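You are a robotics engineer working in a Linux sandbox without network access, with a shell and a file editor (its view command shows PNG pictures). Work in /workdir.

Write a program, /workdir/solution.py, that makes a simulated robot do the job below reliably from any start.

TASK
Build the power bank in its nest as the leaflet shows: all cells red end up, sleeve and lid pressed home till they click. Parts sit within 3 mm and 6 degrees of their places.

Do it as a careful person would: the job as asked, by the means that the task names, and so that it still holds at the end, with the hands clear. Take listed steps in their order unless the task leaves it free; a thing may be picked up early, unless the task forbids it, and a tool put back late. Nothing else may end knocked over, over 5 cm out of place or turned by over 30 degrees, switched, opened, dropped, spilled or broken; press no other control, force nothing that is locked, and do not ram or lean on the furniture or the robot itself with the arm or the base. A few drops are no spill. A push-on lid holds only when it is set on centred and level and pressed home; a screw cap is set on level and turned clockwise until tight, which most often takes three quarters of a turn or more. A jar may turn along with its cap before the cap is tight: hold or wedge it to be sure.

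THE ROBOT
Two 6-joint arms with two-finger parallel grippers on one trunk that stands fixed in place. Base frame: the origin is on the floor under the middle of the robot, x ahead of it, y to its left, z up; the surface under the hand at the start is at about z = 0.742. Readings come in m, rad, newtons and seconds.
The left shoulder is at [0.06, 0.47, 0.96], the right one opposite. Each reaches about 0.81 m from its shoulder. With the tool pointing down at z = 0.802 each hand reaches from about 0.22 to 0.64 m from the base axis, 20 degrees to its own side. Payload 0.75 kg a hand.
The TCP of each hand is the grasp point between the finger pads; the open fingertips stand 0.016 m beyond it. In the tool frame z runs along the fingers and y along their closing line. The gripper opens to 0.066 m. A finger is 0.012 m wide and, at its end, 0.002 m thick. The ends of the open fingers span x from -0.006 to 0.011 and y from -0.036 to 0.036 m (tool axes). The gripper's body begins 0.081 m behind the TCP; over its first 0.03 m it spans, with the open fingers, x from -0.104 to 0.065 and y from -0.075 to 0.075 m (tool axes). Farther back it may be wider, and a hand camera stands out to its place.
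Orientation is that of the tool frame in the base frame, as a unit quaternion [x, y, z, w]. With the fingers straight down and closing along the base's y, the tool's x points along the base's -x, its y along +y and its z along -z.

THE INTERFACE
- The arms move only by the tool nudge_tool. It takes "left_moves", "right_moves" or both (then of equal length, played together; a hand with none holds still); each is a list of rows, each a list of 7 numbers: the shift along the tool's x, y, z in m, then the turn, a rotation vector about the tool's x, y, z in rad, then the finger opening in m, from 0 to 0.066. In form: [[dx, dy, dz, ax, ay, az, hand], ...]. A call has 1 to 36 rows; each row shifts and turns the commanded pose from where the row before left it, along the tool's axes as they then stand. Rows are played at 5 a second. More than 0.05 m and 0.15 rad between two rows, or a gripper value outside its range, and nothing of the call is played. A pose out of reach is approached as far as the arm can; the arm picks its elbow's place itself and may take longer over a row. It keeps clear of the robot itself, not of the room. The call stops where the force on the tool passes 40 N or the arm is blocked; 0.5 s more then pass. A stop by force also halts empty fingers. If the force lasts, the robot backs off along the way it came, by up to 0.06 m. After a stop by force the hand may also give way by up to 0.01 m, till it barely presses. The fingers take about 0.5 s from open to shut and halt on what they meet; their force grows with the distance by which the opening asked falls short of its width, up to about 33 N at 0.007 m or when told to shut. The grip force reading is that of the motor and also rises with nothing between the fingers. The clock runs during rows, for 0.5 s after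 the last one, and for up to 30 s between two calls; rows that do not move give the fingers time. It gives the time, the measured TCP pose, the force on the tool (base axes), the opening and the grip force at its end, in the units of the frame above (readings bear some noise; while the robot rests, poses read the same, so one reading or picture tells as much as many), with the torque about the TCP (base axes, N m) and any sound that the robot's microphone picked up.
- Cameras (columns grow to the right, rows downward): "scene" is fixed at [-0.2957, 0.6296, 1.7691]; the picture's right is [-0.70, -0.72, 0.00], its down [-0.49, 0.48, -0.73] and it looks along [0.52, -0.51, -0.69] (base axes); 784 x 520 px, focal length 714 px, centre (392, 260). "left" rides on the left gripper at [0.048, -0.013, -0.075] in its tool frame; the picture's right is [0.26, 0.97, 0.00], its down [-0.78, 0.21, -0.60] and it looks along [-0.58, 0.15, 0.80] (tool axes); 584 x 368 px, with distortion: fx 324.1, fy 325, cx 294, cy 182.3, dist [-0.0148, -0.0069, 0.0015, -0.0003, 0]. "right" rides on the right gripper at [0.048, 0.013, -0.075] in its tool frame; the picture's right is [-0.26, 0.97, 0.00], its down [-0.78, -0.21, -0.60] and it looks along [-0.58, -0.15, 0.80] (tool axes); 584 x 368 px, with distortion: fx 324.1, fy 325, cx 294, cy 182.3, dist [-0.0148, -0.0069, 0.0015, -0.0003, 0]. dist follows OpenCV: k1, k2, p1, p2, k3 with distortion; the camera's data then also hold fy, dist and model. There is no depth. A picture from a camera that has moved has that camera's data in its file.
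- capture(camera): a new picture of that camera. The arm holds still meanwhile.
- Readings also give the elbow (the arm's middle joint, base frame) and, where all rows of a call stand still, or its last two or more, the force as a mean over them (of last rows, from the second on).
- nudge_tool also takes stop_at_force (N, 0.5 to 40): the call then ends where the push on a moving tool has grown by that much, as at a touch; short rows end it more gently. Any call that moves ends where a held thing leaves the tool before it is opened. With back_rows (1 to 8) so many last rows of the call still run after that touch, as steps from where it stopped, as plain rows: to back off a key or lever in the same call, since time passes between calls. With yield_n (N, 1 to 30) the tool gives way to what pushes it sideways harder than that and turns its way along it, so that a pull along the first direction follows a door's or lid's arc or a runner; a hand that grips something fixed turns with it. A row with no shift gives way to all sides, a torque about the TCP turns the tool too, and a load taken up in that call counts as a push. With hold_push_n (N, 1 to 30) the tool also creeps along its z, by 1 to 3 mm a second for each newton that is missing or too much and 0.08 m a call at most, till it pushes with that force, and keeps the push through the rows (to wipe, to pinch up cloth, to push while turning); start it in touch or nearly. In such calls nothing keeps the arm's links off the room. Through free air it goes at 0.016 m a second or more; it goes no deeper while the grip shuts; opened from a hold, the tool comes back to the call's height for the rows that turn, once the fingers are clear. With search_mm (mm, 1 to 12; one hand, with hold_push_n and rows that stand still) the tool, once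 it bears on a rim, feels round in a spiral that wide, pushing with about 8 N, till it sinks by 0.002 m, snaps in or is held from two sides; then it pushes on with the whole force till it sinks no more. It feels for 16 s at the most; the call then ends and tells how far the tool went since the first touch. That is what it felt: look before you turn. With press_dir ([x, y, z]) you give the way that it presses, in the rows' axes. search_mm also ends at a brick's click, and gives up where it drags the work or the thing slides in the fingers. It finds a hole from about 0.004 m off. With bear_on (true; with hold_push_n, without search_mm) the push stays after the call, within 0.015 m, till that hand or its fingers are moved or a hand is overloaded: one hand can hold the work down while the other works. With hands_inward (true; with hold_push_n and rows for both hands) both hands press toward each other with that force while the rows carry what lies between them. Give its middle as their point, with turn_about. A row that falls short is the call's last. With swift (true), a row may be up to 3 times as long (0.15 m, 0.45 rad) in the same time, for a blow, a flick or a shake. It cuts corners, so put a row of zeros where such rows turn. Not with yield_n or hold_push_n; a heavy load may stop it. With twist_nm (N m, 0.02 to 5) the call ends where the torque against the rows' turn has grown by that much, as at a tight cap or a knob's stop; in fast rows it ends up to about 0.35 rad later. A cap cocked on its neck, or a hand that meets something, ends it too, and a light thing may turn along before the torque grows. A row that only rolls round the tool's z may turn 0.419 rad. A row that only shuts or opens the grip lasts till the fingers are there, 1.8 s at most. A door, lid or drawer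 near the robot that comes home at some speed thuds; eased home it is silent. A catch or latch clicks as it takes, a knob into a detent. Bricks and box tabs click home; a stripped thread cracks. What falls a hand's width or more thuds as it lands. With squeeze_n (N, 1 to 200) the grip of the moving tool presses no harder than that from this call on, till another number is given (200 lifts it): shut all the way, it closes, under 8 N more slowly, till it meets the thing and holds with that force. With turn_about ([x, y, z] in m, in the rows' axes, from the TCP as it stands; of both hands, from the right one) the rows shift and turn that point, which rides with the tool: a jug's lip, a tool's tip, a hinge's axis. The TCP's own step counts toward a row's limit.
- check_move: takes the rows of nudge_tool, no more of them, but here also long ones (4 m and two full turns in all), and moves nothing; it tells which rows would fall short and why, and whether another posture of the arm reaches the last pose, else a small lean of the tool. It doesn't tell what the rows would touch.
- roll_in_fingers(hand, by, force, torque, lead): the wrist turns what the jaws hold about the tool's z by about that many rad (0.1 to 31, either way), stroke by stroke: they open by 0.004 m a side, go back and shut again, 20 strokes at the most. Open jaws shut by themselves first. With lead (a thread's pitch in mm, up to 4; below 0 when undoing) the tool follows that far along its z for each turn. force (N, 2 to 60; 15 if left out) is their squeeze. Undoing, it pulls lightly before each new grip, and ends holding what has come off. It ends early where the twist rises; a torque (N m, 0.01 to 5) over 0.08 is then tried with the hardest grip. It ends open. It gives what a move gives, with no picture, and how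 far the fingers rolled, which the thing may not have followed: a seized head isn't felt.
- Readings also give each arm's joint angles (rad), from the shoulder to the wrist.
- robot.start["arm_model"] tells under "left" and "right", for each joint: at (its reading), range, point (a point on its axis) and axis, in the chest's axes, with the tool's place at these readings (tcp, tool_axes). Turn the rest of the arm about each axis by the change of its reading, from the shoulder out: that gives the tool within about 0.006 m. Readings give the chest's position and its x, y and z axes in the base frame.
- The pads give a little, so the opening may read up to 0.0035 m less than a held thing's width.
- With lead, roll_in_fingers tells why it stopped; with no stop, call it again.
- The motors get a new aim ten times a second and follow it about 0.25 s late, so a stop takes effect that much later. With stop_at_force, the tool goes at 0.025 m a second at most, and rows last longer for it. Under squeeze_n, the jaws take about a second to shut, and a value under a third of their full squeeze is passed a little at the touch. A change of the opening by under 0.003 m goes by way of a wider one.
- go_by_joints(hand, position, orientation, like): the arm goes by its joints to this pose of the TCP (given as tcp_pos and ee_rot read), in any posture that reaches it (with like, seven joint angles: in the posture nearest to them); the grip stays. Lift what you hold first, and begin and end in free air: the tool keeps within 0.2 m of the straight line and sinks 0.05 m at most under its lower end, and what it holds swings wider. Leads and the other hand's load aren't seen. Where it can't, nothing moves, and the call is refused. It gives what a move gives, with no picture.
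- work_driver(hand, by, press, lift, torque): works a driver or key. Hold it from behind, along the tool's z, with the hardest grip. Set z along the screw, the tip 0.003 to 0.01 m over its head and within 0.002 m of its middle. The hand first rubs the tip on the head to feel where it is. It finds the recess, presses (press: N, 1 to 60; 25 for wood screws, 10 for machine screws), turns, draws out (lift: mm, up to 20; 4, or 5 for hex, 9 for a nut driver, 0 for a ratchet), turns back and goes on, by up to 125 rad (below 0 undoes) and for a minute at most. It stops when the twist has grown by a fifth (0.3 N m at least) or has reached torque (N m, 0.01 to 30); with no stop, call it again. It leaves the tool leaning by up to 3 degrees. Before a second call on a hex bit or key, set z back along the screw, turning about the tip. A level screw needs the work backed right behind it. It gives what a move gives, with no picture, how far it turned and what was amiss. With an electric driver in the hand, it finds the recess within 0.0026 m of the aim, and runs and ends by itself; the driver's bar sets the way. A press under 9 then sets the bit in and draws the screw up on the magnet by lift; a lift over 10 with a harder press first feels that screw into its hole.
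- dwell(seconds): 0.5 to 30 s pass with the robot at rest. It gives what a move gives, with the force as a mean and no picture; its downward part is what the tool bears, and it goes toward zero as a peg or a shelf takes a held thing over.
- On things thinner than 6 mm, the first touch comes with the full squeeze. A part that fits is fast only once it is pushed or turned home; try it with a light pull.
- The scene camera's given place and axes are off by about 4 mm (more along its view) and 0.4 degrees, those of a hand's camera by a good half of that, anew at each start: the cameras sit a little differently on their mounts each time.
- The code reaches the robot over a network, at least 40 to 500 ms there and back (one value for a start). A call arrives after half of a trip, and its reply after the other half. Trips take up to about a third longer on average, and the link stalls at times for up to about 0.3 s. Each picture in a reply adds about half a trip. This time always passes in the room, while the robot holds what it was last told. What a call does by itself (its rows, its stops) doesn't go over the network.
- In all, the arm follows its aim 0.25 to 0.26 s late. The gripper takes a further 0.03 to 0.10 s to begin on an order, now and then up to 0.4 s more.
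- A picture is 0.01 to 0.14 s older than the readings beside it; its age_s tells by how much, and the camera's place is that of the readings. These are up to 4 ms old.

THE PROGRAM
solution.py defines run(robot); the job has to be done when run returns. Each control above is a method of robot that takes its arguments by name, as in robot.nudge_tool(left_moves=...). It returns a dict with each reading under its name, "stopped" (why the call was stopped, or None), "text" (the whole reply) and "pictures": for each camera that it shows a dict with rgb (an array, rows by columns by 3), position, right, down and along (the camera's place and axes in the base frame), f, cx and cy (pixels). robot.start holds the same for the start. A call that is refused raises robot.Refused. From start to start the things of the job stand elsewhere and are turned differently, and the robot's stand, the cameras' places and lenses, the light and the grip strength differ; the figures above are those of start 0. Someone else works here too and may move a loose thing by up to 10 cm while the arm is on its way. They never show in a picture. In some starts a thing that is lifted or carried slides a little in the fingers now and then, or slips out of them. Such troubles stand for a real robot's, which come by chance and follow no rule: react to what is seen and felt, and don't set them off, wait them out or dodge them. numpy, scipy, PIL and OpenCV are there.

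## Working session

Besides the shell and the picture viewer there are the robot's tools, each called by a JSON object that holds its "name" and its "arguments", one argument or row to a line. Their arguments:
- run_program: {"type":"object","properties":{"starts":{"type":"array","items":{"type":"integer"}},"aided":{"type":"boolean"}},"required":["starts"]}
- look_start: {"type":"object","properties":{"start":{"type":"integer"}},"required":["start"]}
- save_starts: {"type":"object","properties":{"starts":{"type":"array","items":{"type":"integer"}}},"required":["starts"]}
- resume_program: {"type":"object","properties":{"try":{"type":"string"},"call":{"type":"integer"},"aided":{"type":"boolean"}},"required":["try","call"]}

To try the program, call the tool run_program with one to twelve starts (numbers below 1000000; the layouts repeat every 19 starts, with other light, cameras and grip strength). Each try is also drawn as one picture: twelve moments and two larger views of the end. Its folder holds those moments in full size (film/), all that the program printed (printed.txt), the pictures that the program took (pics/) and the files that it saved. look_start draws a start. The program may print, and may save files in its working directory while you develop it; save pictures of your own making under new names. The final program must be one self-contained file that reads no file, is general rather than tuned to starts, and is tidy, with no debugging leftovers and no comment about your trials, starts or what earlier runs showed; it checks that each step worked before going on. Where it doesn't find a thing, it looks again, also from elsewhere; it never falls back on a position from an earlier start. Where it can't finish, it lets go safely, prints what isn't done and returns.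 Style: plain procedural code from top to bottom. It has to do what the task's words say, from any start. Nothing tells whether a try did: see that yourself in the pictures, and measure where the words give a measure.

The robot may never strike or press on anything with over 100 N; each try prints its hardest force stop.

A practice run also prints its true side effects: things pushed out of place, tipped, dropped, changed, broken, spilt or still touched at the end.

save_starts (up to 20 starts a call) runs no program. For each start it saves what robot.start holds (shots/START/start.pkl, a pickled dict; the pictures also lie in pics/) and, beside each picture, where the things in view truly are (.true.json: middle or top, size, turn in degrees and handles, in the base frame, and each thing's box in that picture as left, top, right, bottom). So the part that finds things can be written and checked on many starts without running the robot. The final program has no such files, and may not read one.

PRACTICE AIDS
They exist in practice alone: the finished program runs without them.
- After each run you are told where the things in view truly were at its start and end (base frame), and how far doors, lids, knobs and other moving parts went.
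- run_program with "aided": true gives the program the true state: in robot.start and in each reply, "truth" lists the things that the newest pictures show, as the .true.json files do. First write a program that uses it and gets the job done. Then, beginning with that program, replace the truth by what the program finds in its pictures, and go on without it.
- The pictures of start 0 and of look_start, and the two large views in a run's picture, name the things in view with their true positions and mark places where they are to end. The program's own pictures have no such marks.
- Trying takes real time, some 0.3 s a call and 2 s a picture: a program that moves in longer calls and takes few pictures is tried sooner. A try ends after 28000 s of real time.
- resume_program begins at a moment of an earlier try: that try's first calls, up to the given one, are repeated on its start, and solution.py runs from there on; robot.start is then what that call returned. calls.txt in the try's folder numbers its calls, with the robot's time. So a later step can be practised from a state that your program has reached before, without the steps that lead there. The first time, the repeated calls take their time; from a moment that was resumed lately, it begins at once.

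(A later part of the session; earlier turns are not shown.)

```bash
cd /workdir; cat src/g_motion.py src/c_parts.py
```

```text
# ----------------------------------------------------------------------------
# Motion. The command (`aim`) is kept as motor angles. Friction and weight make
# each joint trail it by an amount that depends on the way the joint last moved.
# ----------------------------------------------------------------------------

STIFFNESS = np.array([220, 220, 300, 60, 100, 10])  # of the joints, in N m per rad


class Trouble(Exception):
    """A step did not work out and has to be looked at and tried again."""


def wrist_reach(arm, joints):
    return size((chain(arm.hand, joints)[2][3] - SHOULDER[arm.hand])[:2])


def play_of(arm, joints):
    """How far the command leads each joint while that moves backward, and forward."""
    raising = -75 * wrist_reach(arm, joints)
    return np.array([[-2.5, raising, -13, -2.5, -4, -2.5], [2.5, -6, 2, 2.5, 3, 2.5]]) * 1e-3


def take_reading(job, reply):
    for arm in job.arms.values():
        set_joints(job, arm, joints_read(reply, arm.hand))
        arm.gap = reply[arm.hand + "_opening"]
    job.reply = reply
    click, pop = (sound in str(reply.get("heard")) for sound in ("snap", "pop"))
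    job.clicks, job.popped = job.clicks + click, pop or job.popped and not click


def slack_aim(arm):
    return arm.joints + play_of(arm, arm.joints).mean(axis=0)


def lose_aim(arm, why):
    """After a stop, or a move that fell short, the command is no longer known exactly."""
    arm.aim, arm.aim_known = slack_aim(arm), False
    raise Trouble(f"the {arm.hand} arm did not get there ({why})")


def send(job, arm, rows, **options):
    rows = [[float(x) for x in row] + [float(arm.opening)] for row in rows]
    for first in range(0, len(rows), 36):
        take_reading(job, job.robot.nudge_tool(**{arm.hand + "_moves": rows[first:first + 36]}, **options))
        if job.reply["stopped"] or "out of reach" in job.reply["text"]:
            lose_aim(arm, job.reply["stopped"] or "out of reach")


def play(job, arm, aims, stride=35 * MM, rest=0, **options):
    """Moves the command through the given motor angles, at most `stride` a row."""
    rows = []
    for aim in aims:
        for n in itertools.count(1):
            poses = [tool_at(arm.hand, q) for q in np.linspace(arm.aim, aim, n + 1)]
            steps = [step_between(np.eye(4), inv(A) @ B) for A, B in itertools.pairwise(poses)]
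            if all(size(step[:3]) < stride and size(step[3:]) < 0.145 for step in steps):
                break
        rows, arm.aim = rows + steps, aim
    send(job, arm, rows + [np.zeros(6)] * rest, **options)


def regain_aim(job, arm):
    """Makes the command known again, by naming the pose in which the arm stands."""
    aim = slack_aim(arm)
    T = tool_at(arm.hand, aim)
    with contextlib.suppress(job.robot.Refused):
        take_reading(job, job.robot.go_by_joints(hand=arm.hand, position=T[:3, 3].tolist(),
                                                 orientation=Rotation.from_matrix(T[:3, :3]).as_quat().tolist()))
        arm.aim, arm.aim_known = aim, True


def follow(job, arm, path, **options):
    """Takes the joints through the waypoints, with the command leading each by its play."""
    aims, lead = [], arm.aim - arm.joints
    for before, joints in itertools.pairwise([arm.joints, *path]):
        if np.isnan(joints).any():
            raise Trouble("the place is out of reach")
        backward, forward = play_of(arm, joints)
        lead = np.select([joints > before + 0.002, joints < before - 0.002], [forward, backward], lead)
        aims.append(joints + lead)
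    play(job, arm, aims, **options)
    if path and np.abs(arm.joints - path[-1]).max() > 0.06:
        lose_aim(arm, "it stands off its aim")


def shift_aim(job, arm, shift, stride=12 * MM, **options):
    """Shifts the command without turning it, which is the steadiest way for the arm to move."""
    aim = joints_for(arm.hand, moved(tool_at(arm.hand, arm.aim), shift))
    if np.isnan(aim).any():
        raise Trouble("the place is out of reach")
    n = int(size(shift) / stride) + 1
    row = np.r_[shift @ tool_at(arm.hand, arm.aim)[:3, :3] / n, 0, 0, 0]
    arm.aim = aim
    send(job, arm, [row] * n, **options)


def steer(job, arm, miss, sink, free=False):
    """One small step down and against a level miss. It takes up the waist's play at once, and it adds
    nothing where the command already strains. In `free` air only friction holds, so it may strain more."""
    axes, start = about_z(arm.joints[0]), tool_pose(arm)[:3, 3]
    gain, strain = 1.3 if free and arm.sticks else 0.65, 2.2 if free else 1
    outward, across, _ = gain * np.clip(np.r_[miss[:2], 0] @ axes, -3 * MM, 3 * MM)
    lead, (backward, forward) = arm.aim - arm.joints, play_of(arm, arm.joints)
    reach = wrist_reach(arm, arm.joints)
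    if abs(across) > 0.25 * MM:
        across += np.sign(across) * max(0.7 * forward[0] - np.sign(across) * lead[0], 0) * reach
    across = np.clip(across, min((-0.008 * strain - lead[0]) * reach, 0), max((0.008 * strain - lead[0]) * reach, 0))
    if lead[2] < backward[2] - 0.01 * strain if outward > 0 else lead[2] > forward[2] + 0.012 * strain:
        outward = 0
    shift_aim(job, arm, axes @ (outward, across, -sink))
    arm.sticks = abs((tool_pose(arm)[:2, 3] - start[:2]) @ unit(miss[:2])) < 0.15 * size(miss[:2])


def bearing(arm):
    """How far the tool stands above where it would hang in free air: about 0.6 N a millimetre."""
    above = tool_at(arm.hand, arm.joints)[2, 3] - tool_at(arm.hand, arm.aim)[2, 3]
    return above - 3.5 * MM + 0.013 * wrist_reach(arm, arm.joints)


def bear_down(job, arm, force):
    """Pushes straight down with about this force beyond the friction. A command that is merely lowered
    would push outward just as hard, so each joint is strained by its share of an upright force."""
    per_newton = -jacobian(arm.hand, arm.joints)[1][2] / STIFFNESS
    friction = np.ptp(play_of(arm, arm.joints)[:, 1]) / 2 / per_newton[1] + 0.5 * arm.drag / MM
    play(job, arm, [slack_aim(arm) + (friction + force) * per_newton], stride=5 * MM)


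def slacken(job, arm):
    """Takes the strain out of the command, so that the arm does not spring aside when it is freed."""
    play(job, arm, [slack_aim(arm)], stride=8 * MM)


def set_opening(job, arm, opening, **options):
    arm.opening = float(np.clip(opening, 0, WIDE_OPEN))
    send(job, arm, [np.zeros(6)], **options)
# ----------------------------------------------------------------------------
# The kit, the things around it and the gripper, as shapes.
# ----------------------------------------------------------------------------

TABLE, MAT = 0.742, 0.7415
SIDES = (1, -1)
POCKETS = [(x, y) for x in (-22, 0, 22) for y in (-11, 11)]
SWITCH = (0, -11.5)
TIP = np.array([3.6, 0, 16.0]) * MM
TIP_HALF_WIDTH = 4.9 * MM
WIDE_OPEN = 66 * MM


def block(x, y, length, width, radius, z0, z1, inside=EITHER, weight=1.0):
    return solid(x, y, length, width, radius, z0, z1) + rim(x, y, length, width, radius, z1, inside, weight)


def cylinder(diameter, height, weight=1.0):
    radius = diameter / 2
    return (block(0, 0, diameter, diameter, radius, 0, height, EITHER, weight) + ring(0, 0, diameter, 0)
            + flanks(0, 0, diameter, diameter, radius, 0, height))


def board(length, width):
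    return block(0, 0, length, width, 2.3, 0, 1.6) + underside(rim(0, 0, length, width, 2.3, 0))


def nest_shape():
    """The nest's origin is the middle of its plate's top; the yellow stripe lies toward -y."""
    pieces = block(0, 0, 110, 92, 5, -6.5, -0.9, BRIGHTER) + rim(0, -40.35, 60.6, 8.3, 0, 0)
    for k in SIDES:
        pieces += solid(k * 66, 0, 22, 23.5, 0, -6.5, -3.7) + solid(k * 68, 0, 9, 9, 4.5, -3.7, -1)
        pieces += line((k * 77, -11, -3.7), (k * 77, 11, -3.7), (-k, 0, 0), BRIGHTER)
        for m in SIDES:
            pieces += line((k * 57, m * 11.75, -3.7), (k * 76, m * 11.75, -3.7), (0, -m, 0), BRIGHTER)
            pieces += block(k * 41.8, m * 23.65, 4.75, 18.8, 0, 0, 3.2, BRIGHTER, 0.5)
            pieces += block(k * 30.7, m * 30.55, 14.7, 4.75, 0, 0, 3.2, BRIGHTER, 0.5)
    return shape(pieces)


def cap_shape():
    return shape(block(0, 0, 76, 54, 3.5, 0, 7) + rim(0, 0, 76, 54, 3.5, 0, EITHER, 0.5)
                 + rim(0, 0, 72.3, 50.2, 2.2, 13) + rim(0, 0, 69.4, 47.5, 0, 13, DARKER)
                 + rim(0, 0, 69.4, 47.5, 0, 7, BRIGHTER, 0.5) + walls(72.3, 50.2, 1.4, 7, 13, 1))


def green_shape():
    pieces = board(67.5, 45.6)
    for x, y in POCKETS:
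        pieces += ring(x, y, 9.5, 2.46, BRIGHTER)
    return shape(pieces)


def cage_shape():
    pieces = (rim(0, 0, 68, 46, 2.5, 36, BRIGHTER) + rim(0, 0, 68, 46, 2.5, 0, BRIGHTER, 0.3)
              + flanks(0, 0, 68, 46, 2.5, 0, 36, BRIGHTER) + walls(68, 46, 2.3, 0, 36, 2)
              + solid(0, 0, 66, 2.6, 0, 0, 36))
    for x, y in POCKETS:
        pieces += rim(x, y, 19.35, 19.35, 0, 36, DARKER) + underside(rim(x, y, 19.35, 19.35, 0, 0, DARKER))
    for k in SIDES:
        pieces += solid(k * 11, 0, 2.6, 44, 0, 0, 36) + block(k * 11, 0, 4, 4, 2, 36, 79.5, BRIGHTER)
        pieces += flanks(k * 11, 0, 4, 4, 2, 36, 79, EITHER, 0.7)
    return shape(pieces)


def cell_shape():
    return shape(cylinder(18.3, 63.6, 0.5) + block(0, 0, 15.65, 15.65, 7.825, 63.6, 64.5, EITHER, 2)
                 + ring(0, 0, 8, 65))


def blue_shape():
    pieces = board(66, 44)
    for k in SIDES:
        pieces += ring(k * 11, 0, 5.6, 1.6, DARKER, 2) + block(k * 27, 0, 4.9, 36, 0, 1.6, 6.7)
        pieces += rim(k * 27, 0, 4.9, 36, 0, 1.6, DARKER, 0.5) + underside(ring(k * 11, 0, 5.6, 0))
    for x, y in POCKETS:
        pieces += underside(ring(x, y, 9.5, -0.9, BRIGHTER))
    return shape(pieces)


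def red_shape():
    pieces = (board(66, 44) + block(-22, -11, 9.5, 9.5, 0, 1.6, 2.4)
              + block(22, -11, 9, 9, 0, 1.6, 5.7) + block(*SWITCH, 7.9, 7.9, 0, 1.6, 3.65, BRIGHTER)
              + block(*SWITCH, 4.8, 4.8, 2.4, 3.65, 7.35, DARKER))
    for k in SIDES:
        pieces += ring(k * 11, 0, 5.55, 1.6, DARKER, 2) + block(k * 19, 12, 14.7, 7.25, 0, 1.6, 10.1, BRIGHTER)
        pieces += underside(ring(k * 11, 0, 5.55, 0))
    return shape(pieces)


def button_shape():
    return shape(cylinder(12, 10) + block(0, 0, 9.9, 9.9, 4.95, 10, 11.5) + underside(ring(0, 0, 10, 0, DARKER)))


def sleeve_shape():
    return shape(rim(0, 0, 76, 53.9, 4.2, 79.4, BRIGHTER) + rim(0, 0, 72.75, 50.7, 2.7, 79.4, DARKER)
                 + rim(0, 0, 76, 53.9, 4.2, 0, EITHER, 0.7) + flanks(0, 0, 76, 53.9, 4.2, 0, 79.4)
                 + rim(0, 0, 72.75, 50.7, 2.7, 0) + walls(76, 54, 1.6, 0, 79.4, 3))


def lid_shape():
    def holes(z, inside):
        return ring(*SWITCH, 14.5, z, inside) + rim(19, 12, 15.25, 7.8, 0, z, inside) + rim(-19, 12, 15.25, 7.8, 0, z, inside)

    pieces = (block(0, 0, 76, 54, 4.3, 11.4, 13) + holes(13, DARKER) + walls(76, 54, 3.2, 4, 11.4, 3)
              + walls(72.3, 50.2, 1.4, 0, 4, 1))
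    pieces += underside(holes(11.3, EITHER) + rim(0, 0, 76, 54, 4.3, 4, EITHER, 0.5) + rim(0, 0, 72.3, 50.2, 2.2, 0, EITHER, 0.3)
                        + rim(0, 0, 69.4, 47.5, 0, 0, DARKER) + rim(0, 0, 69.4, 47.5, 0, 11.3, BRIGHTER, 0.3))
    for k in range(4):
        pieces += ring(14.2 + 4.57 * k, -12, 2.9, 13, BRIGHTER)
    return shape(pieces)


def stand_shape():
    pieces = block(0, 0, 250, 44, 5, 0, 23)
    for k in range(6):
        pieces += ring(40 * k - 100, 0, 20, 23, DARKER)
    return shape(pieces)


def leaflet_shape():
    """A tent card whose printed face looks toward -y."""
    return shape(hull([(k * 210, y, z) for k in SIDES for y, z in ((-96, 0), (96, 0), (0, 265))]))


def finger_solids(side, gap):
    """A finger's blade and its root, in the tool frame; `gap` is the opening in millimetres."""
    blade = [(-1.3, 0, 16), (8.5, 0, 16), (-1.3, 2.2, 16), (8.5, 2.2, 16), (-26, 6.4, -50), (22, 6.4, -50),
             (-22, 27, -50), (22, 27, -50), (-16, 21.5, -30), (17.8, 21.5, -30)]
    root = [(x, y, z) for x, z in ((-26, -50), (-22, -78), (22, -78), (31, -56), (31, -46), (20, -34))
            for y in (6.4, 28)]
    return [piece for part in (blade, root) for piece in hull([(x, side * (y + gap / 2), z) for x, y, z in part])]


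@lru_cache(64)
def jaws_shape(gap):
    pieces = []
    for k in SIDES:
        y = k * gap / 2
        pieces += finger_solids(k, gap)
        pieces += line((-1.3, y - k * 0.1, 16), (-14.05, y + k * 3.35, -20), (0.3, k, 0), DARKER)
        pieces += line((8.52, y + k * 2.2, 16), (14.85, y + k * 15.25, -15), (-1, 0, -0.3), DARKER)
        pieces += line((-0.3, y - k * 0.1, 16), (7.5, y - k * 0.1, 16), (0, k, -1), DARKER, 2)
    return shape(pieces)


def hand_shape():
    """The gripper without its fingers: rail, camera, front bracket and wrist."""
    return shape(solid(-3, 0, 68, 152, 0, -108, -75) + solid(48, 0, 38, 50, 0, -100, -67)
                 + solid(-82, 0, 74, 52, 0, -145, -94) + solid(-12, 0, 76, 76, 0, -215, -105))


HAND = hand_shape()
DECK = shape(solid(0, 0, 370, 1300, 0, 800, 838) + solid(0, 470, 350, 150, 0, 820, 915)
             + solid(0, -470, 350, 150, 0, 820, 915))


def kind(form, colour, width=0, height=0, tips=(), folds=1, fair=0.6, good=0.75, foot=(-0.5, 1), marks=()):
    """A part's body has this `width` and `height`, and is gripped with the fingertips at one of the
    heights `tips`. It looks the same after 1 / `folds` of a turn. A fit needs a support of `fair` where
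    the thing is expected, and of `good` elsewhere. `foot` is its likely height over the mat with the
    doubt of that, and `marks` are points of a telling colour."""
    return Record(form=form, cloud=cloud_on(form), colour=colour, width=width * MM, height=height * MM,
                  tips=np.array(tips) * MM, folds=folds, fair=fair, good=good, foot=np.array(foot) * MM, marks=marks)


def dots(colour, xs, ys, z):
    return [(colour, np.array([(x, y, z) for x in xs for y in ys]) * MM)]


ROUND = 24
KINDS = {
    "nest": kind(nest_shape(), "grey", good=0.7, foot=(6.4, 0.5), marks=dots("yellow", (-20, 0, 20), (-40.4,), 0)),
    "stand": kind(stand_shape(), "grey", folds=2, good=0.87),
    "cage": kind(cage_shape(), "grey", 46, 36, (18,), 2, good=0.82),
    "lid": kind(lid_shape(), "dark", 54, 13, (5.5,), fair=0.5),
    "green": kind(green_shape(), "green", 45.6, 1.6, (-1.5,), 2, foot=(12, 4)),
    "blue": kind(blue_shape(), "blue", 44, 1.6, (-3, 0, -1.5), 2, good=0.68, foot=(13, 4)),
    "red": kind(red_shape(), "red", 44, 1.6, (-2.5, 0, -1.5), foot=(12, 4)),
    "sleeve": kind(sleeve_shape(), "teal", 54, 79.4, (55, 35), 2, good=0.65),
    "cap": kind(cap_shape(), "dark", 54, 13, (2.5, 4.5), 2, fair=0.42, good=0.62),
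    "cell": kind(cell_shape(), "green", 18.3, 65, (52, 44, 34, 16), ROUND, fair=0.5, good=0.66, foot=(1.5, 3),
                 marks=dots("red", (-4.2, 4.2), (-4.2, 4.2), 64.5)),
    "button": kind(button_shape(), "orange", 12, 11.5, (4,), ROUND, fair=0.5, good=0.66),
}
```

```bash
cd /workdir; cat src/j_plan.py src/i_room.py src/h_look.py; cat dev/h2.py
```

```text
# ----------------------------------------------------------------------------
# Planning: which hand, which grip, and whether the thing has to be set down on
# the way so that it can be gripped anew or by the other hand.
# ----------------------------------------------------------------------------

HOVER = 45 * MM
RELAY_COST = 9


def site(base, offset, entry=0.0, lift=0.0, cost=0.0):
    """A place for a thing: an offset from another thing, or a pose if `base` is None. The thing
    first meets something at `entry` above the place, and it is let go at `lift` above it."""
    return Record(base=base, offset=offset, entry=entry, lift=lift, cost=cost)


def pose_at(place):
    return place.base.pose @ place.offset if place.base else place.offset


def spins_of(thing):
    return np.array([level((0, 0, 0), k * 2 * np.pi / thing.folds) for k in range(thing.folds)])


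def is_lying(thing):
    """Whether a thing is not upright; for a held one, whether it was picked up so."""
    return thing.lay if thing.holder else tilt_of(thing.pose) > 0.5


def cell_grips(thing):
    """The camera sees a cell swing in the fingers only if it does not look along it."""
    for (rank, height), tilt, flip in itertools.product(enumerate(thing.tips), range(0, 181, 10), (0, np.pi)):
        R = about_y(np.pi - tilt * DEG) @ about_z(flip)
        grip = pose(UP * (height + 4 * MM) - R @ (TIP - 4 * MM * UP), R)
        yield grip, 0.5 * rank + 2 * max(1 - abs(apply(grip, (48 * MM, 0, -75 * MM))[0]) / (25 * MM), 0)


def upright_grips(thing):
    offsets = (0,) if thing.folds == ROUND else range(-24, 25, 8)
    for (rank, height), tilt, flip, x in itertools.product(enumerate(thing.tips), range(-44, 45, 4), (0, np.pi), offsets):
        R = about_y(np.pi - tilt * DEG) @ about_z(flip)
        tip = (x * MM, 0, height + TIP_HALF_WIDTH * abs(np.sin(tilt * DEG)))
        yield pose(tip - R @ TIP, R), 1.5 * rank + (x / 13) ** 2


def righting_grips(thing):
    """Grips from all round, for a part that has fallen over."""
    closing = turn((np.pi / 2 * on_its_side(thing), 0, 0))
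    for quarter, along, tilt, flip in itertools.product(range(4), (-0.6, 0, 0.6), range(-60, 61, 10), (0, np.pi)):
        face = pose(UP * thing.height / 2, closing @ about_y(quarter * np.pi / 2))
        length, _, depth = np.abs((2 * thing.form["high"][0], thing.width, thing.height) @ face[:3, :3])
        R = about_y(np.pi - tilt * DEG) @ about_z(flip)
        sunk = min(0.6 * depth + 2 * MM, 12 * MM) - 0.6 * TIP_HALF_WIDTH * abs(np.sin(tilt * DEG))
        if length > 20 * MM or not along:
            yield face @ pose((along * length / 2, 0, depth / 2 - sunk) - R @ TIP, R), 2 * along ** 2


def grips_of(thing):
    """Tool poses in the thing's frame, and their costs."""
    grips = cell_grips if thing.kind == "cell" else righting_grips if is_lying(thing) else upright_grips
    return [np.array(column, float) for column in zip(*grips(thing))]


def posture_cost(arm, tools):
    """How awkward each tool pose is for the arm; infinite where it cannot be held above the table."""
    q = motor_angles(arm, tools)
    bend = np.maximum(q[..., 2] + arm.zeros[2] - ELBOW_CRANK, 0.01)
    tilt = np.arccos(np.clip(-tools[..., 2, 2], -1, 1))
    cost = (tilt / (45 * DEG)) ** 2 + (0.7 / bend) ** 2 + (0.35 / np.maximum(q[..., 4], 0.01)) ** 2
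    lowest = (tools[..., 2, :3] @ HAND["corners"].T).min(axis=-1) + tools[..., 2, 3]
    fine = (q > LOWEST + 0.1).all(axis=-1) & (q < HIGHEST - 0.1).all(axis=-1) & (bend > 0.25) & (q[..., 4] > 0.2)
    return np.where(fine & (lowest > TABLE + 17 * MM), cost, np.inf)


def opening_for(thing, margin):
    return min(width_of(thing) + 2 * margin, WIDE_OPEN)


def crowding(arm, thing, T, tool, opening, cloud):
    """The cost of the hand's nearness to other things while it handles `thing` at T."""
    jaws = jaws_shape(round(opening / MM))
    room = room_to_fixtures(arm, motor_angles(arm, tool), opening)
    if room < 0.8 * MM or lowest_of([(jaws, tool)]) < TABLE - 2 * MM:
        return np.inf
    room = min(room, room_to_fixtures(arm, motor_angles(arm, raised(tool, 20 * MM)), WIDE_OPEN),
               distance_to(HAND, tool, np.r_[cloud, apply(T, thing.cloud)]) - 3 * MM, distance_to(jaws, tool, cloud))
    return (3 * MM / room) ** 1.5 if room > 0.8 * MM else np.inf


def plan(job, thing, goals, spots, obstacles, roll):
    """The next leg of the cheapest way to one of the goals, or None if there is none.

    Costs are tabled by place, grip (with its hand) and spin. Nearness to other things is
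    worked out only for the entries that the cheapest way would use. After setbacks the
    grips' costs are shuffled, so that the same failure is not repeated. With `roll` the
    first grip leans sideways by that much, away from the robot."""
    grips, grip_costs = grips_of(thing)
    arms = [arm for arm in job.arms.values() for _ in grips]
    grips, grip_costs = np.r_[grips, grips], np.r_[grip_costs, grip_costs]
    grip_costs += job.dice.uniform(0, 3 * max(job.setbacks - 1, 0), len(grips))
    if thing.holder:
        arms, grips, grip_costs = arms + [thing.holder], np.r_[grips, [inv(thing.pose)]], np.r_[grip_costs, 0]
    spins, cloud = spins_of(thing), cloud_of(other for other in obstacles if other is not thing)
    pivot = pose(UP * thing.tips[0])
    lean = pivot @ pose(R=turn((-roll * np.sign(pose_of(thing)[0, 1]), 0, 0))) @ inv(pivot)
    places = [site(None, pose_of(thing) @ lean)] + goals + spots
    poses = np.array([raised(pose_at(place), place.lift) for place in places])
    table = np.empty((len(places), len(grips), len(spins)))
    for arm in job.arms.values():
        own = np.array([other is arm for other in arms])
        for i, place in enumerate(places):
            tools = poses[i] @ spins @ grips[own, None]
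            above = posture_cost(arm, raised(tools, place.entry - place.lift + HOVER))
            table[i, own] = (posture_cost(arm, tools) + 0.2 * above) * (2 if place.base else 1) + place.cost
    if thing.holder:
        table[0] = np.inf
        table[0, -1] = 0
    checked, best, first_spot = {(0, len(grips) - 1, 0)} if thing.holder else set(), table.min(axis=2), 1 + len(goals)
    while True:
        stops = [best[1:first_spot]]
        for _ in range(2 if spots else 0):
            onward = (best[first_spot:] + grip_costs + np.min(stops[-1], axis=0)).min(axis=1) + RELAY_COST
            stops.append(np.r_[best[1:first_spot], best[first_spot:] + onward[:, None]])
        way, total, i = [], None, 0
        for costs in stops[::-1]:
            by_grip = best[i] + grip_costs + costs.min(axis=0)
            g = by_grip.argmin()
            total = total or by_grip[g]
            way += [(i, g, table[i, g].argmin())]
            i = 1 + costs[:, g].argmin()
            way += [(i, g, table[i, g].argmin())]
            if i < first_spot:
                break
        if not np.isfinite(total):
            return None
        if checked.issuperset(way):
            (_, g, before), (i, _, after) = way[:2]
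            return Record(arm=arms[g], grip=lean @ spins[before] @ grips[g], place=places[i], spin=spins[after],
                          tool=poses[i] @ spins[after] @ grips[g], final=i < first_spot,
                          cost=total + RELAY_COST * roll / (4 * DEG))
        for i, g, s in set(way) - checked:
            checked.add((i, g, s))
            opening = opening_for(thing, 2 * MM if 0 < i < first_spot else 4 * MM)
            table[i, g, s] += crowding(arms[g], thing, poses[i], poses[i] @ spins[s] @ grips[g], opening, cloud)
            best[i, g] = table[i, g].min()
# ----------------------------------------------------------------------------
# Room: how near the hand comes to things, and paths that keep clear of them.
# ----------------------------------------------------------------------------

CRUISE = TABLE + 120 * MM


def cloud_of(things):
    return np.vstack([np.zeros((0, 3))] + [apply(thing.pose, thing.cloud) for thing in things if not thing.holder])


def load_of(job, arm):
    return next((thing for thing in job.things if thing.holder is arm), None)


def on_its_side(thing):
    """Whether the jaws close along a thing's z instead of its y, because it has come to stand on a long side."""
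    return thing.folds < ROUND and abs(thing.pose[1, 2] if thing.holder else thing.pose[2, 1]) > 0.7


def width_of(thing):
    return thing.height if on_its_side(thing) else thing.width


def bodies_at(job, arm, tool, opening):
    """The shapes that move with the tool, each with its pose."""
    load = load_of(job, arm)
    gap = width_of(load) if load else opening
    return [(HAND, tool), (jaws_shape(round(gap / MM)), tool)] + ([(load.form, tool @ load.pose)] if load else [])


def lowest_of(bodies):
    return min(apply(T, form["corners"])[:, 2].min() for form, T in bodies)


@lru_cache(64)
def hand_outline(gap):
    """Points along the edges of the hand and its fingers."""
    edges = [corners[[a, b]] for corners in HAND["solids"] + jaws_shape(gap)["solids"]
             for face in ConvexHull(corners).simplices for a, b in itertools.combinations(face, 2)]
    points = np.vstack([np.linspace(a, b, int(size(b - a) / (8 * MM)) + 2) for a, b in edges])
    return points[np.unique(np.floor(points / (5 * MM)), axis=0, return_index=True)[1]]


def room_to_fixtures(arm, joints, opening):
    """The hand's room to the wall behind the leaflet and to the robot's own deck. The controller
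    keeps off the deck by its readings, with a margin, so the pose as it is read counts as well."""
    points = hand_outline(round(opening / MM))
    true, read = apply(tool_pose(arm, joints), points), apply(tool_at(arm.hand, joints), points)
    return min(arm.fence - true[:, 0].max(), distance_to(DECK, np.eye(4), true) + 4 * MM,
               distance_to(DECK, np.eye(4), read) - 2 * MM)


def room_at(job, arm, joints, cloud):
    bodies = bodies_at(job, arm, tool_pose(arm, joints), arm.opening)
    return min(lowest_of(bodies) - TABLE, room_to_fixtures(arm, joints, arm.opening),
               *(distance_to(form, T, cloud) for form, T in bodies))


def room_along(job, arm, start, end, cloud):
    steps = int(np.abs(end - start) @ (30, 30, 25, 10, 10, 6)) + 2
    return min(room_at(job, arm, joints, cloud) for joints in np.linspace(start, end, steps)[1:])


def ways_out(job, arm, joints):
    """Postures near these joints with the hand at cruising height or above, more and more drawn in."""
    postures = []
    for drawn_in, extra in ((0, 0), (0.3, 0.02), (0, 0.07), (0.7, 0.06), (1.2, 0.1)):
        q = np.clip(joints + drawn_in * np.array([0, -0.6, 1, 0, -0.3, 0]), LOWEST + 0.1, HIGHEST - 0.1)
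        q[4] = max(q[4], min(joints[4], 0.25))
        while q[1] > -1 and lowest_of(bodies_at(job, arm, tool_pose(arm, q), arm.opening)) < CRUISE + extra:
            q[1] -= 0.03
        postures.append(q)
    return postures


def path_to(job, arm, end):
    """Waypoints to the motor angles `end`: the first path with ample room, or else the roomiest."""
    start, cloud = arm.joints, cloud_of(known(job))
    enough = min(20 * MM, 0.8 * room_at(job, arm, start, cloud), 0.8 * room_at(job, arm, end, cloud))
    if np.abs(end - start).max() < 0.25 and room_along(job, arm, start, end, cloud) >= enough:
        return [end]
    outs = [(q, room_along(job, arm, start, q, cloud)) for q in ways_out(job, arm, start)]
    ins = [(q, room_along(job, arm, q, end, cloud)) for q in ways_out(job, arm, end)]
    best, most = None, -np.inf
    for i, k in sorted(itertools.product(range(len(outs)), repeat=2), key=sum):
        room = min(outs[i][1], ins[k][1])
        if room > most:
            room = min(room, room_along(job, arm, outs[i][0], ins[k][0], cloud) - 5 * MM)
        if room > most:
            best, most = [outs[i][0], ins[k][0], end], room
        if most >= enough:
            break
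    if most < min(0, enough):
        raise Trouble("there is no free path")
    return best


def park_joints(arm):
    side = 1 if arm.hand == "left" else -1
    return np.array([-0.1 * side, -0.55, 2.25, 0, 1.3, 0])


def move_to(job, arm, joints):
    if np.isnan(joints).any():
        raise Trouble("the place is out of reach")
    if not arm.aim_known:
        regain_aim(job, arm)
    follow(job, arm, path_to(job, arm, joints), rest=1)


def park(job, arm):
    if size(arm.joints - park_joints(arm)) > 0.2:
        move_to(job, arm, park_joints(arm))


def travel(job, arm, tool):
    """Takes the tool to a pose in free air, with the other arm out of the way."""
    for other in job.arms.values():
        if other is not arm:
            park(job, other)
    move_to(job, arm, motor_angles(arm, tool))


def rise(job, arm, height):
    """Straight up, as far as the arm's reach allows."""
    tool = tool_pose(arm)
    path = motor_angles(arm, np.array([raised(tool, h) for h in np.linspace(0, height, 5)[1:]]))
    follow(job, arm, [joints for joints in path if joints[2] > ELBOW_CRANK + 0.1], stride=12 * MM, rest=1)


def get_clear(job, arm):
    """Straight up till the hand and its load have room on all sides."""
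    for _ in range(5):
        if room_at(job, arm, arm.joints, cloud_of(known(job))) > 8 * MM:
            break
        rise(job, arm, 25 * MM)
# ----------------------------------------------------------------------------
# Looking: every picture keeps the things in it, and the arm's errors, up to date.
# ----------------------------------------------------------------------------

def known(job):
    return [thing for thing in job.things if thing.pose is not None]


def middle_of(thing):
    return apply(pose_of(thing), thing.form["middle"])


def blinds_for(job, view, thing=None):
    """What may hide a thing in this view: the fingers and all other things."""
    jaws = (view.jaws, view.pose @ inv(view.arm.mount), MM)
    return [jaws] + [(other.form, pose_of(other), 0.3 * MM) for other in known(job) if other is not thing]


def take_view(job, arm):
    view = view_of(job.robot.capture(camera=arm.hand)["pictures"][arm.hand])
    set_joints(job, arm, joints_near(arm.hand, arm.joints, view.stated @ inv(arm.stated_mount), 1e-4))
    view.arm, view.joints, view.pose, view.fits = arm, arm.joints, tool_pose(arm) @ arm.mount, {}
    view.jaws = jaws_shape(round(arm.gap / MM))
    return view


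def track(job, view, thing, blinds, leeway=0):
    """Fits a thing where it is expected. A fit that counts goes into the filter."""
    rows = errors_in_view(job, view.arm, thing)
    spread = 2 * rows @ job.spread @ rows.T + spread_of(0.3, 0.2)
    fit = locate(view, thing.form, pose_of(thing), spread, blinds)
    if fit:
        vague = np.trace(spread[:3, :3]) > (12 * MM) ** 2
        fit.counts = fit.support + leeway > (thing.good if vague else thing.fair) and fit.shown > (0.6 if vague else 0.15)
        if fit.counts:
            absorb(job, view, thing, fit)
    return fit


def look(job, arm, things):
    view = take_view(job, arm)
    for thing in things:
        if thing.pose is not None:
            view.fits[thing.name] = track(job, view, thing, blinds_for(job, view, thing))
    return view


def confirmed(view, thing):
    fit = view.fits.get(thing.name)
    return bool(fit) and fit.counts
import pickle,time,traceback
np.set_printoptions(precision=2,suppress=True,linewidth=200)
SC=np.repeat([MM,DEG],3)
LOG=[];VIEWS=[];STATE=None;JOB=[];SUM=[]
f1=lambda v,s=1e3:' '.join('%.1f'%(x*s) for x in v)
_out=open('dbg.txt','w')
def D(*a):
    j=JOB[0] if JOB else None
    print(f'[{j.robot.n if j else 0}]',*a,file=_out,flush=True)
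_print=print
def print(*a,**k):
    if not k: D('!!',*a)
    _print(*a,**k)
_steer=steer
def steer(job,arm,miss,sink,free=False):
    LOG.append((arm.hand,arm.aim.copy(),arm.joints.copy(),miss,bearing(arm)));D('      ',f1(miss),'p %.1f'%(bearing(arm)*1e3),'s %.1f'%(sink*1e3),'F' if free else '',f1((arm.aim-arm.joints)[:3]));_steer(job,arm,miss,sink,free)
_bd=bear_down
def bear_down(job,arm,force):
    _bd(job,arm,force);t=load_of(job,arm);pl=t and t.kind in SEATS and seat_under(job,t)
    D('      push',force,f1(step_between(pose_at(pl),pose_of(t))/SC,1) if pl else f1(apply(tool_pose(arm),TIP)),'p %.1f'%(bearing(arm)*1e3),'F',f1(job.reply[arm.hand+'_wrist_force'],1),'lead',f1(arm.aim-arm.joints))
_look=look
def look(job,arm,things):
    before={t.name:t.pose for t in things};v=_look(job,arm,things)
    VIEWS.append(Record(tag='',hand=arm.hand,jpg=cv2.imencode('.jpg',v.rgb,[1,97,cv2.IMWRITE_JPEG_SAMPLING_FACTOR,cv2.IMWRITE_JPEG_SAMPLING_FACTOR_444])[1],stated=v.stated,pose=v.pose,focal=v.focal,centre=v.centre,dist=v.dist,faint=v.faint,joints=arm.joints,gap=arm.gap,tool=tool_pose(arm),tint=arm.tint,mount=arm.mount,poses={t.name:pose_of(t) for t in known(job)},held=[t.name for t in job.things if t.holder],fits={n:f and (f.support,f.shown) for n,f in v.fits.items()}))
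    D(f'  look{len(VIEWS)-1}{arm.hand[0]}:',' '.join(f'{n}{"" if f.counts else "?"} {f.support:.2f}/{f.shown:.1f}/{size(job.named[n].pose[:3,3]-before[n][:3,3])*1e3:.1f}' for n,f in v.fits.items() if f))
    return v
def where(t): return f'{t.name} at {f1(middle_of(t))} yaw {yaw_of(pose_of(t))/DEG:.0f} tilt {tilt_of(pose_of(t))/DEG:.0f}'
_lose=lose
def lose(job,t): D('  LOSE',where(t));_lose(job,t)
_discover=discover
def discover(job,view):
    b={t.name for t in known(job)};_discover(job,view)
    for t in known(job):
        if t.name not in b: D('  FOUND',where(t));VIEWS[-1].poses[t.name]=t.pose;VIEWS[-1].fits[t.name]=None
_face=face
def face(job,target,d,thing=None):
    a=_face(job,target,d,thing);D('  face',f1(target),thing and thing.name,a and a.hand);return a
_way_for=way_for
def way_for(job,t,to_seat,ob=None):
    t0=time.process_time();leg=_way_for(job,t,to_seat,ob)
    D('  way',t.name,'held' if t.holder else '','seat' if to_seat else 'aside','free' if ob else '',leg and f'{leg.arm.hand} cost {leg.cost:.1f} final {leg.final} tilt {np.arccos(-leg.tool[2,2])/DEG:.0f} camup {leg.tool[2,0]>0} tip {f1(apply(leg.grip,TIP))} lift {leg.place.lift*1e3:.0f} to {f1(pose_at(leg.place)[:3,3])}','t %.1f'%(time.process_time()-t0));return leg
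_carry=carry
def carry(job,leg):
    D('==',where(leg.thing),leg.arm.hand,'final',leg.final,'t %.0f'%job.reply['t']);SUM.append(leg.thing.name.replace('ell ','')+('' if leg.place.base else '~'));_carry(job,leg)
_pick_up=pick_up
def pick_up(job,arm,t,grip):
    _pick_up(job,arm,t,grip);D('  held',f1(step_between(inv(grip),t.pose)/SC,1),'gap',arm.gap)
_put_down=put_down
def put_down(job,arm,t,place,spin):
    _put_down(job,arm,t,place,spin);D('  at',f1(step_between(pose_at(place)@spin,pose_of(t))/SC,1),'lift',place.lift,'p %.1f'%(bearing(arm)*1e3))
_slide=slide
def slide(job,t,shift):
    D('== slide',where(t),f1(shift));SUM.append('slide');return _slide(job,t,shift)
_afs=allow_for_swing
def allow_for_swing(job,v,t):
    b=t.pose;_afs(job,v,t)
    if t.pose is not b: D('  SWUNG',f1(step_between(b,t.pose)/SC,1))
_track=track
def track(job,v,t,bl,*a):
    f=_track(job,v,t,bl,*a)
    if t.holder and t.slot and f and VIEWS: VIEWS[-1].poses[t.name]=pose_of(t);VIEWS[-1].fits[t.name]=(f.support,f.shown);D(f'    load {f.support:.2f}/{f.shown:.1f}',f.counts)
    return f
_sits_in=sits_in
def sits_in(t,T,place):
    r=_sits_in(t,T,place);D('  sits',r,f1(step_between(pose_at(place),T)/SC,1));return r
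_get_ready=get_ready
def get_ready(job):
    checkpoint(job);_get_ready(job)
class Counted:
    def __init__(s,r,n=0): s.r=r;s.n=n;s.start=r.start;s.Refused=r.Refused
    def __getattr__(s,k):
        f=getattr(s.r,k)
        def g(**kw):
            s.n+=1
            try: r=f(**kw)
            except s.Refused as e: D('   REFUSED',k,e);raise
            if r.get('heard'): D('   heard',r['heard']);SUM.append('<'+r['heard']+'>')
            if r.get('stopped'): D('   STOP',r['stopped'],'|',r['text'][:300].replace('\n',' '))
            elif 'reach' in r.get('text',''): D('   TEXT',r['text'][:300].replace('\n',' '))
            return r
        return g
_begin=begin
def checkpoint(job):
    r=job.robot;job.robot=None;rep=job.reply;job.reply={k:v for k,v in rep.items() if k!='pictures'}
    keep=[(t.form,t.cloud) for t in job.things]
    for t in job.things: t.form=t.cloud=None
    pickle.dump(job,open(f'ck_{r.n:04d}.pkl','wb'))
    for t,k in zip(job.things,keep): t.form,t.cloud=k
    job.robot=r;job.reply=rep
def restore(robot):
    import base64,zlib
    job=pickle.loads(zlib.decompress(base64.b85decode(STATE)));job.robot=Counted(robot,STATE_N);vars(job).setdefault('popped',False)
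    for t in job.things:
        vars(t).update(vars(KINDS.get(t.kind) or kind(leaflet_shape(),'pale')))
        for k,x in dict(fallen=False,lay=False,ends_seen=1).items(): vars(t).setdefault(k,x)
    return job
def begin(robot):
    JOB.append(_begin(Counted(robot)));return JOB[0]
_run=run
def run(robot):
    try:
        if STATE:
            job=restore(robot);JOB.append(job);left=list(ORDER)[sum(t.built for t in job.things):]
            while left and build_in(job,left[0]): left.pop(0)
            finish(job);print('left',left)
        else: _run(robot)
    except Exception: print(traceback.format_exc()[-900:])
    finally:
        job=JOB[0];print(' '.join(SUM),'| calls',job.robot.n,'views',len(VIEWS),'cpu %.0f'%time.process_time());job.robot=None;job.reply=None
        pickle.dump((job,LOG,VIEWS),open('log.pkl','wb'))
```

```bash
cd /workdir; head -70 runs/037_start15/dbg.txt | cut -c1-200; for r in 033_start6 033_start9 033_start12 033_start16 033_start10 035_start8 035_start17 035_start14 035_start15; do echo $r; grep -h "heard" runs/$r/dbg.txt | tr '\n' ' '; echo; done
```

```text
[837]   way lid  seat  right cost 4.1 final True tilt 24 camup True tip 0.0 0.0 7.5 lift 2 to 503.5 -49.2 831.2 t 0.4
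[837] == lid at 394.5 -242.4 748.4 yaw -56 tilt 0 right final True t 1304
[839]   look0r: lid 0.90/1.0/0.4
[842]   look1r: lid 0.88/1.0/0.2
[842]        -1.5 0.0 -21.3 p -1.2 s 8.0 F 1.1 -1.1 -13.3
[843]        -3.1 -1.5 -14.7 p 0.1 s 7.3 F 0.6 -1.0 -5.3
[844]        -1.8 -1.1 -7.4 p 0.1 s 0.0 F 0.2 -2.2 -3.3
[845]        0.4 -0.3 -5.8 p -1.5 s 2.9 F -0.6 -5.3 -5.2
[846]        0.3 -0.4 -4.7 p 0.3 s 2.5 F -2.5 -0.1 -6.9
[847]        1.0 -0.2 -1.9 p -0.0 s 2.4 F -4.4 -0.6 -7.6
[848]        1.4 0.5 1.1 p -0.6 s -0.0 F -4.0 -0.5 -11.3
[849]        2.2 0.6 2.7 p -2.2 s -0.0 F -4.7 -2.5 -15.5
[853]   look2r: 
[853]     load 0.72/0.9 True
[853]   held 0.7 0.3 -3.3 0.2 0.4 0.3 gap 0.0531
[853]   way lid held seat  right cost 3.7 final True tilt 24 camup True tip -0.7 -0.3 4.2 lift 2 to 503.5 -49.1 831.2 t 0.3
[855]   look3r: 
[855]     load 0.70/0.9 True
[858]   look4r: 
[858]     load 0.75/0.9 True
[858]        1.2 1.6 -22.3 p -1.2 s 4.6 F -2.2 -3.0 -8.1
[859]        1.1 1.9 -15.2 p -3.6 s 0.0 F 2.4 -4.7 -12.0
[861]     load 0.80/0.9 True
[861]   look5r: lid 0.80/0.9/0.0
[861]        0.0 -0.9 -12.7 p -6.1 s 2.9 F 2.2 -5.6 -19.3
[862]        -0.1 -0.7 -12.3 p -3.6 s 2.6 F -2.6 -4.9 -12.0
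[863]        -0.5 -1.0 -11.7 p -1.6 s 2.5 F -3.0 -3.9 -7.5
[864]        -0.6 -0.8 -9.0 p -1.8 s 0.0 F -3.3 -5.5 -5.3
[865]        1.2 0.3 -5.8 p -4.9 s 2.5  -4.3 -11.5 -3.5
[866]        0.2 0.5 -5.7 p -2.6 s 2.5  -3.7 -5.2 -8.1
[867]        -0.3 0.3 -4.2 p -1.6 s 2.5  -3.3 -3.0 -9.2
[868]        -0.5 0.3 -2.7 p -0.6 s 1.2  2.8 -1.9 -8.2
[869]        -0.6 0.0 -2.6 p 0.5 s 1.1  3.1 -1.3 -5.7
[870]   at 0.7 0.1 2.2 -0.1 0.2 -0.2 lift 0.002 p 1.2
[871]       push 1 0.4 -0.3 2.3 0.1 0.1 -0.4 p 3.3 F 11.8 7.9 10.8 lead 0.5 1.3 -6.7 -10.7 9.8 1.8
[872]       push 1.5 0.2 -0.5 2.3 0.1 -0.1 -0.4 p 4.3 F 12.6 9.0 9.5 lead -0.6 2.3 -4.7 -8.0 9.5 0.8
[873]       push 2 -0.1 -0.4 2.5 0.2 -0.0 -0.6 p 5.5 F 12.4 9.1 10.8 lead 0.1 2.2 -1.2 -11.5 6.7 -1.1
[874]       push 3.5 -0.2 -0.6 2.4 0.2 -0.1 -0.7 p 8.3 F 9.1 6.1 11.1 lead -0.6 4.3 4.1 -8.8 4.5 -3.5
[875]       push 5 -0.3 -0.6 2.5 0.2 -0.1 -0.9 p 11.5 F 10.3 8.4 13.1 lead -0.2 10.3 1.8 -12.8 8.7 -1.7
[876]       push 7 -0.4 -0.7 2.5 0.2 -0.2 -0.9 p 15.6 F 11.2 8.7 15.3 lead -0.3 14.8 6.0 -14.0 7.8 2.1
[877]       push 9 -0.5 -0.8 2.5 0.2 -0.3 -0.9 p 19.7 F 7.4 6.3 16.6 lead -0.0 19.5 9.7 -16.6 6.8 0.2
[878]       push 12 -0.7 -1.1 2.4 0.2 -0.3 -0.9 p 25.7 F 4.1 3.1 19.8 lead 0.0 27.7 12.5 -19.8 7.9 0.4
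[879]       push 15 -0.8 -1.1 2.2 0.2 -0.2 -1.0 p 31.6 F 6.2 4.1 23.3 lead -0.2 34.6 18.0 -22.5 7.9 -1.7
[880]       push 18 -0.9 -1.1 2.1 0.2 -0.2 -1.1 p 37.7 F 0.3 -0.7 25.3 lead -0.2 43.4 20.4 -25.9 10.0 -2.5
[881]       push 20 -1.0 -1.3 2.0 0.2 -0.2 -1.1 p 41.7 F 0.7 1.0 28.5 lead 0.0 48.2 24.1 -27.3 8.3 -1.0
[881] !! Setback: there is no click.
[882]   way lid held aside  right cost 0.7 final True tilt 24 camup True tip -0.8 -0.3 4.2 lift 0 to 410.0 -360.0 742.0 t 0.3
[882] == lid at 500.8 -51.4 865.4 yaw -91 tilt 1 right final True t 1361
[884]   look6r: 
[884]     load 0.75/0.9 True
[887]   look7r: 
[887]     load 0.86/0.9 True
[887]        0.3 -0.1 -17.2 p -0.8 s 8.0 F -1.9 -5.2 -5.6
[888]        1.0 -0.0 -9.2 p -0.8 s 4.6 F -1.0 -3.9 -7.3
[889]        1.1 0.2 -4.4 p -1.0 s 2.5 F -3.5 -3.5 -10.3
[890]        0.5 0.5 -1.7 p -1.1 s 2.5 F -2.9 -3.3 -12.2
[891]        -0.4 0.3 -0.6 p 0.3 s 2.1 F -2.8 0.4 -12.6
[892]        -0.7 0.3 -0.5 p 2.3 s 2.0 F 2.2 4.5 -11.4
[893]        -0.9 0.3 -0.4 p 4.2 s 1.9 F 3.1 8.5 -9.9
[894]        -1.2 0.2 -0.3 p 6.0 s 1.8 F 3.8 11.9 -7.9
[895]        -1.4 0.2 -0.2 p 7.7 s 0.5 F 3.9 15.0 -6.0
[896]   at 1.7 -0.2 0.2 -0.1 -0.2 -0.0 lift 0.0 p 8.2
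[903]   look8r: lid 0.90/1.0/0.6
[903]   way lid  seat  right cost 4.1 final True tilt 24 camup True tip 0.0 0.0 7.5 lift 2 to 503.4 -49.3 831.2 t 0.3
[903] == lid at 412.0 -359.5 748.8 yaw 90 tilt 0 right final True t 1390
[905]   look9r: lid 0.90/1.0/0.1
[908]   look10r: lid 0.89/1.0/0.1
[908]        -0.3 0.5 -20.7 p -1.4 s 8.0 F -3.7 -3.4 -14.8
[909]        0.5 -1.6 -13.2 p -0.9 s 6.6 F 0.6 -1.7 -13.9
[910]        -0.0 -1.8 -7.4 p -0.1 s 3.7 F -4.9 -0.3 -13.1
033_start6
[635]    heard snap [683]    heard snap 
033_start9
[647]    heard snap [695]    heard snap 
033_start12
[597]    heard snap [663]    heard snap 
033_start16
[639]    heard snap [727]    heard snap, pop 
033_start10
[775]    heard snap [838]    heard snap, pop 
035_start8
[629]    heard snap [721]    heard snap [723]    heard pop [725]    heard snap 
035_start17
[701]    heard snap [747]    heard snap 
035_start14
[706]    heard snap [757]    heard snap, pop 
035_start15
[821]    heard snap [1032]    heard snap [1041]    heard pop 
```

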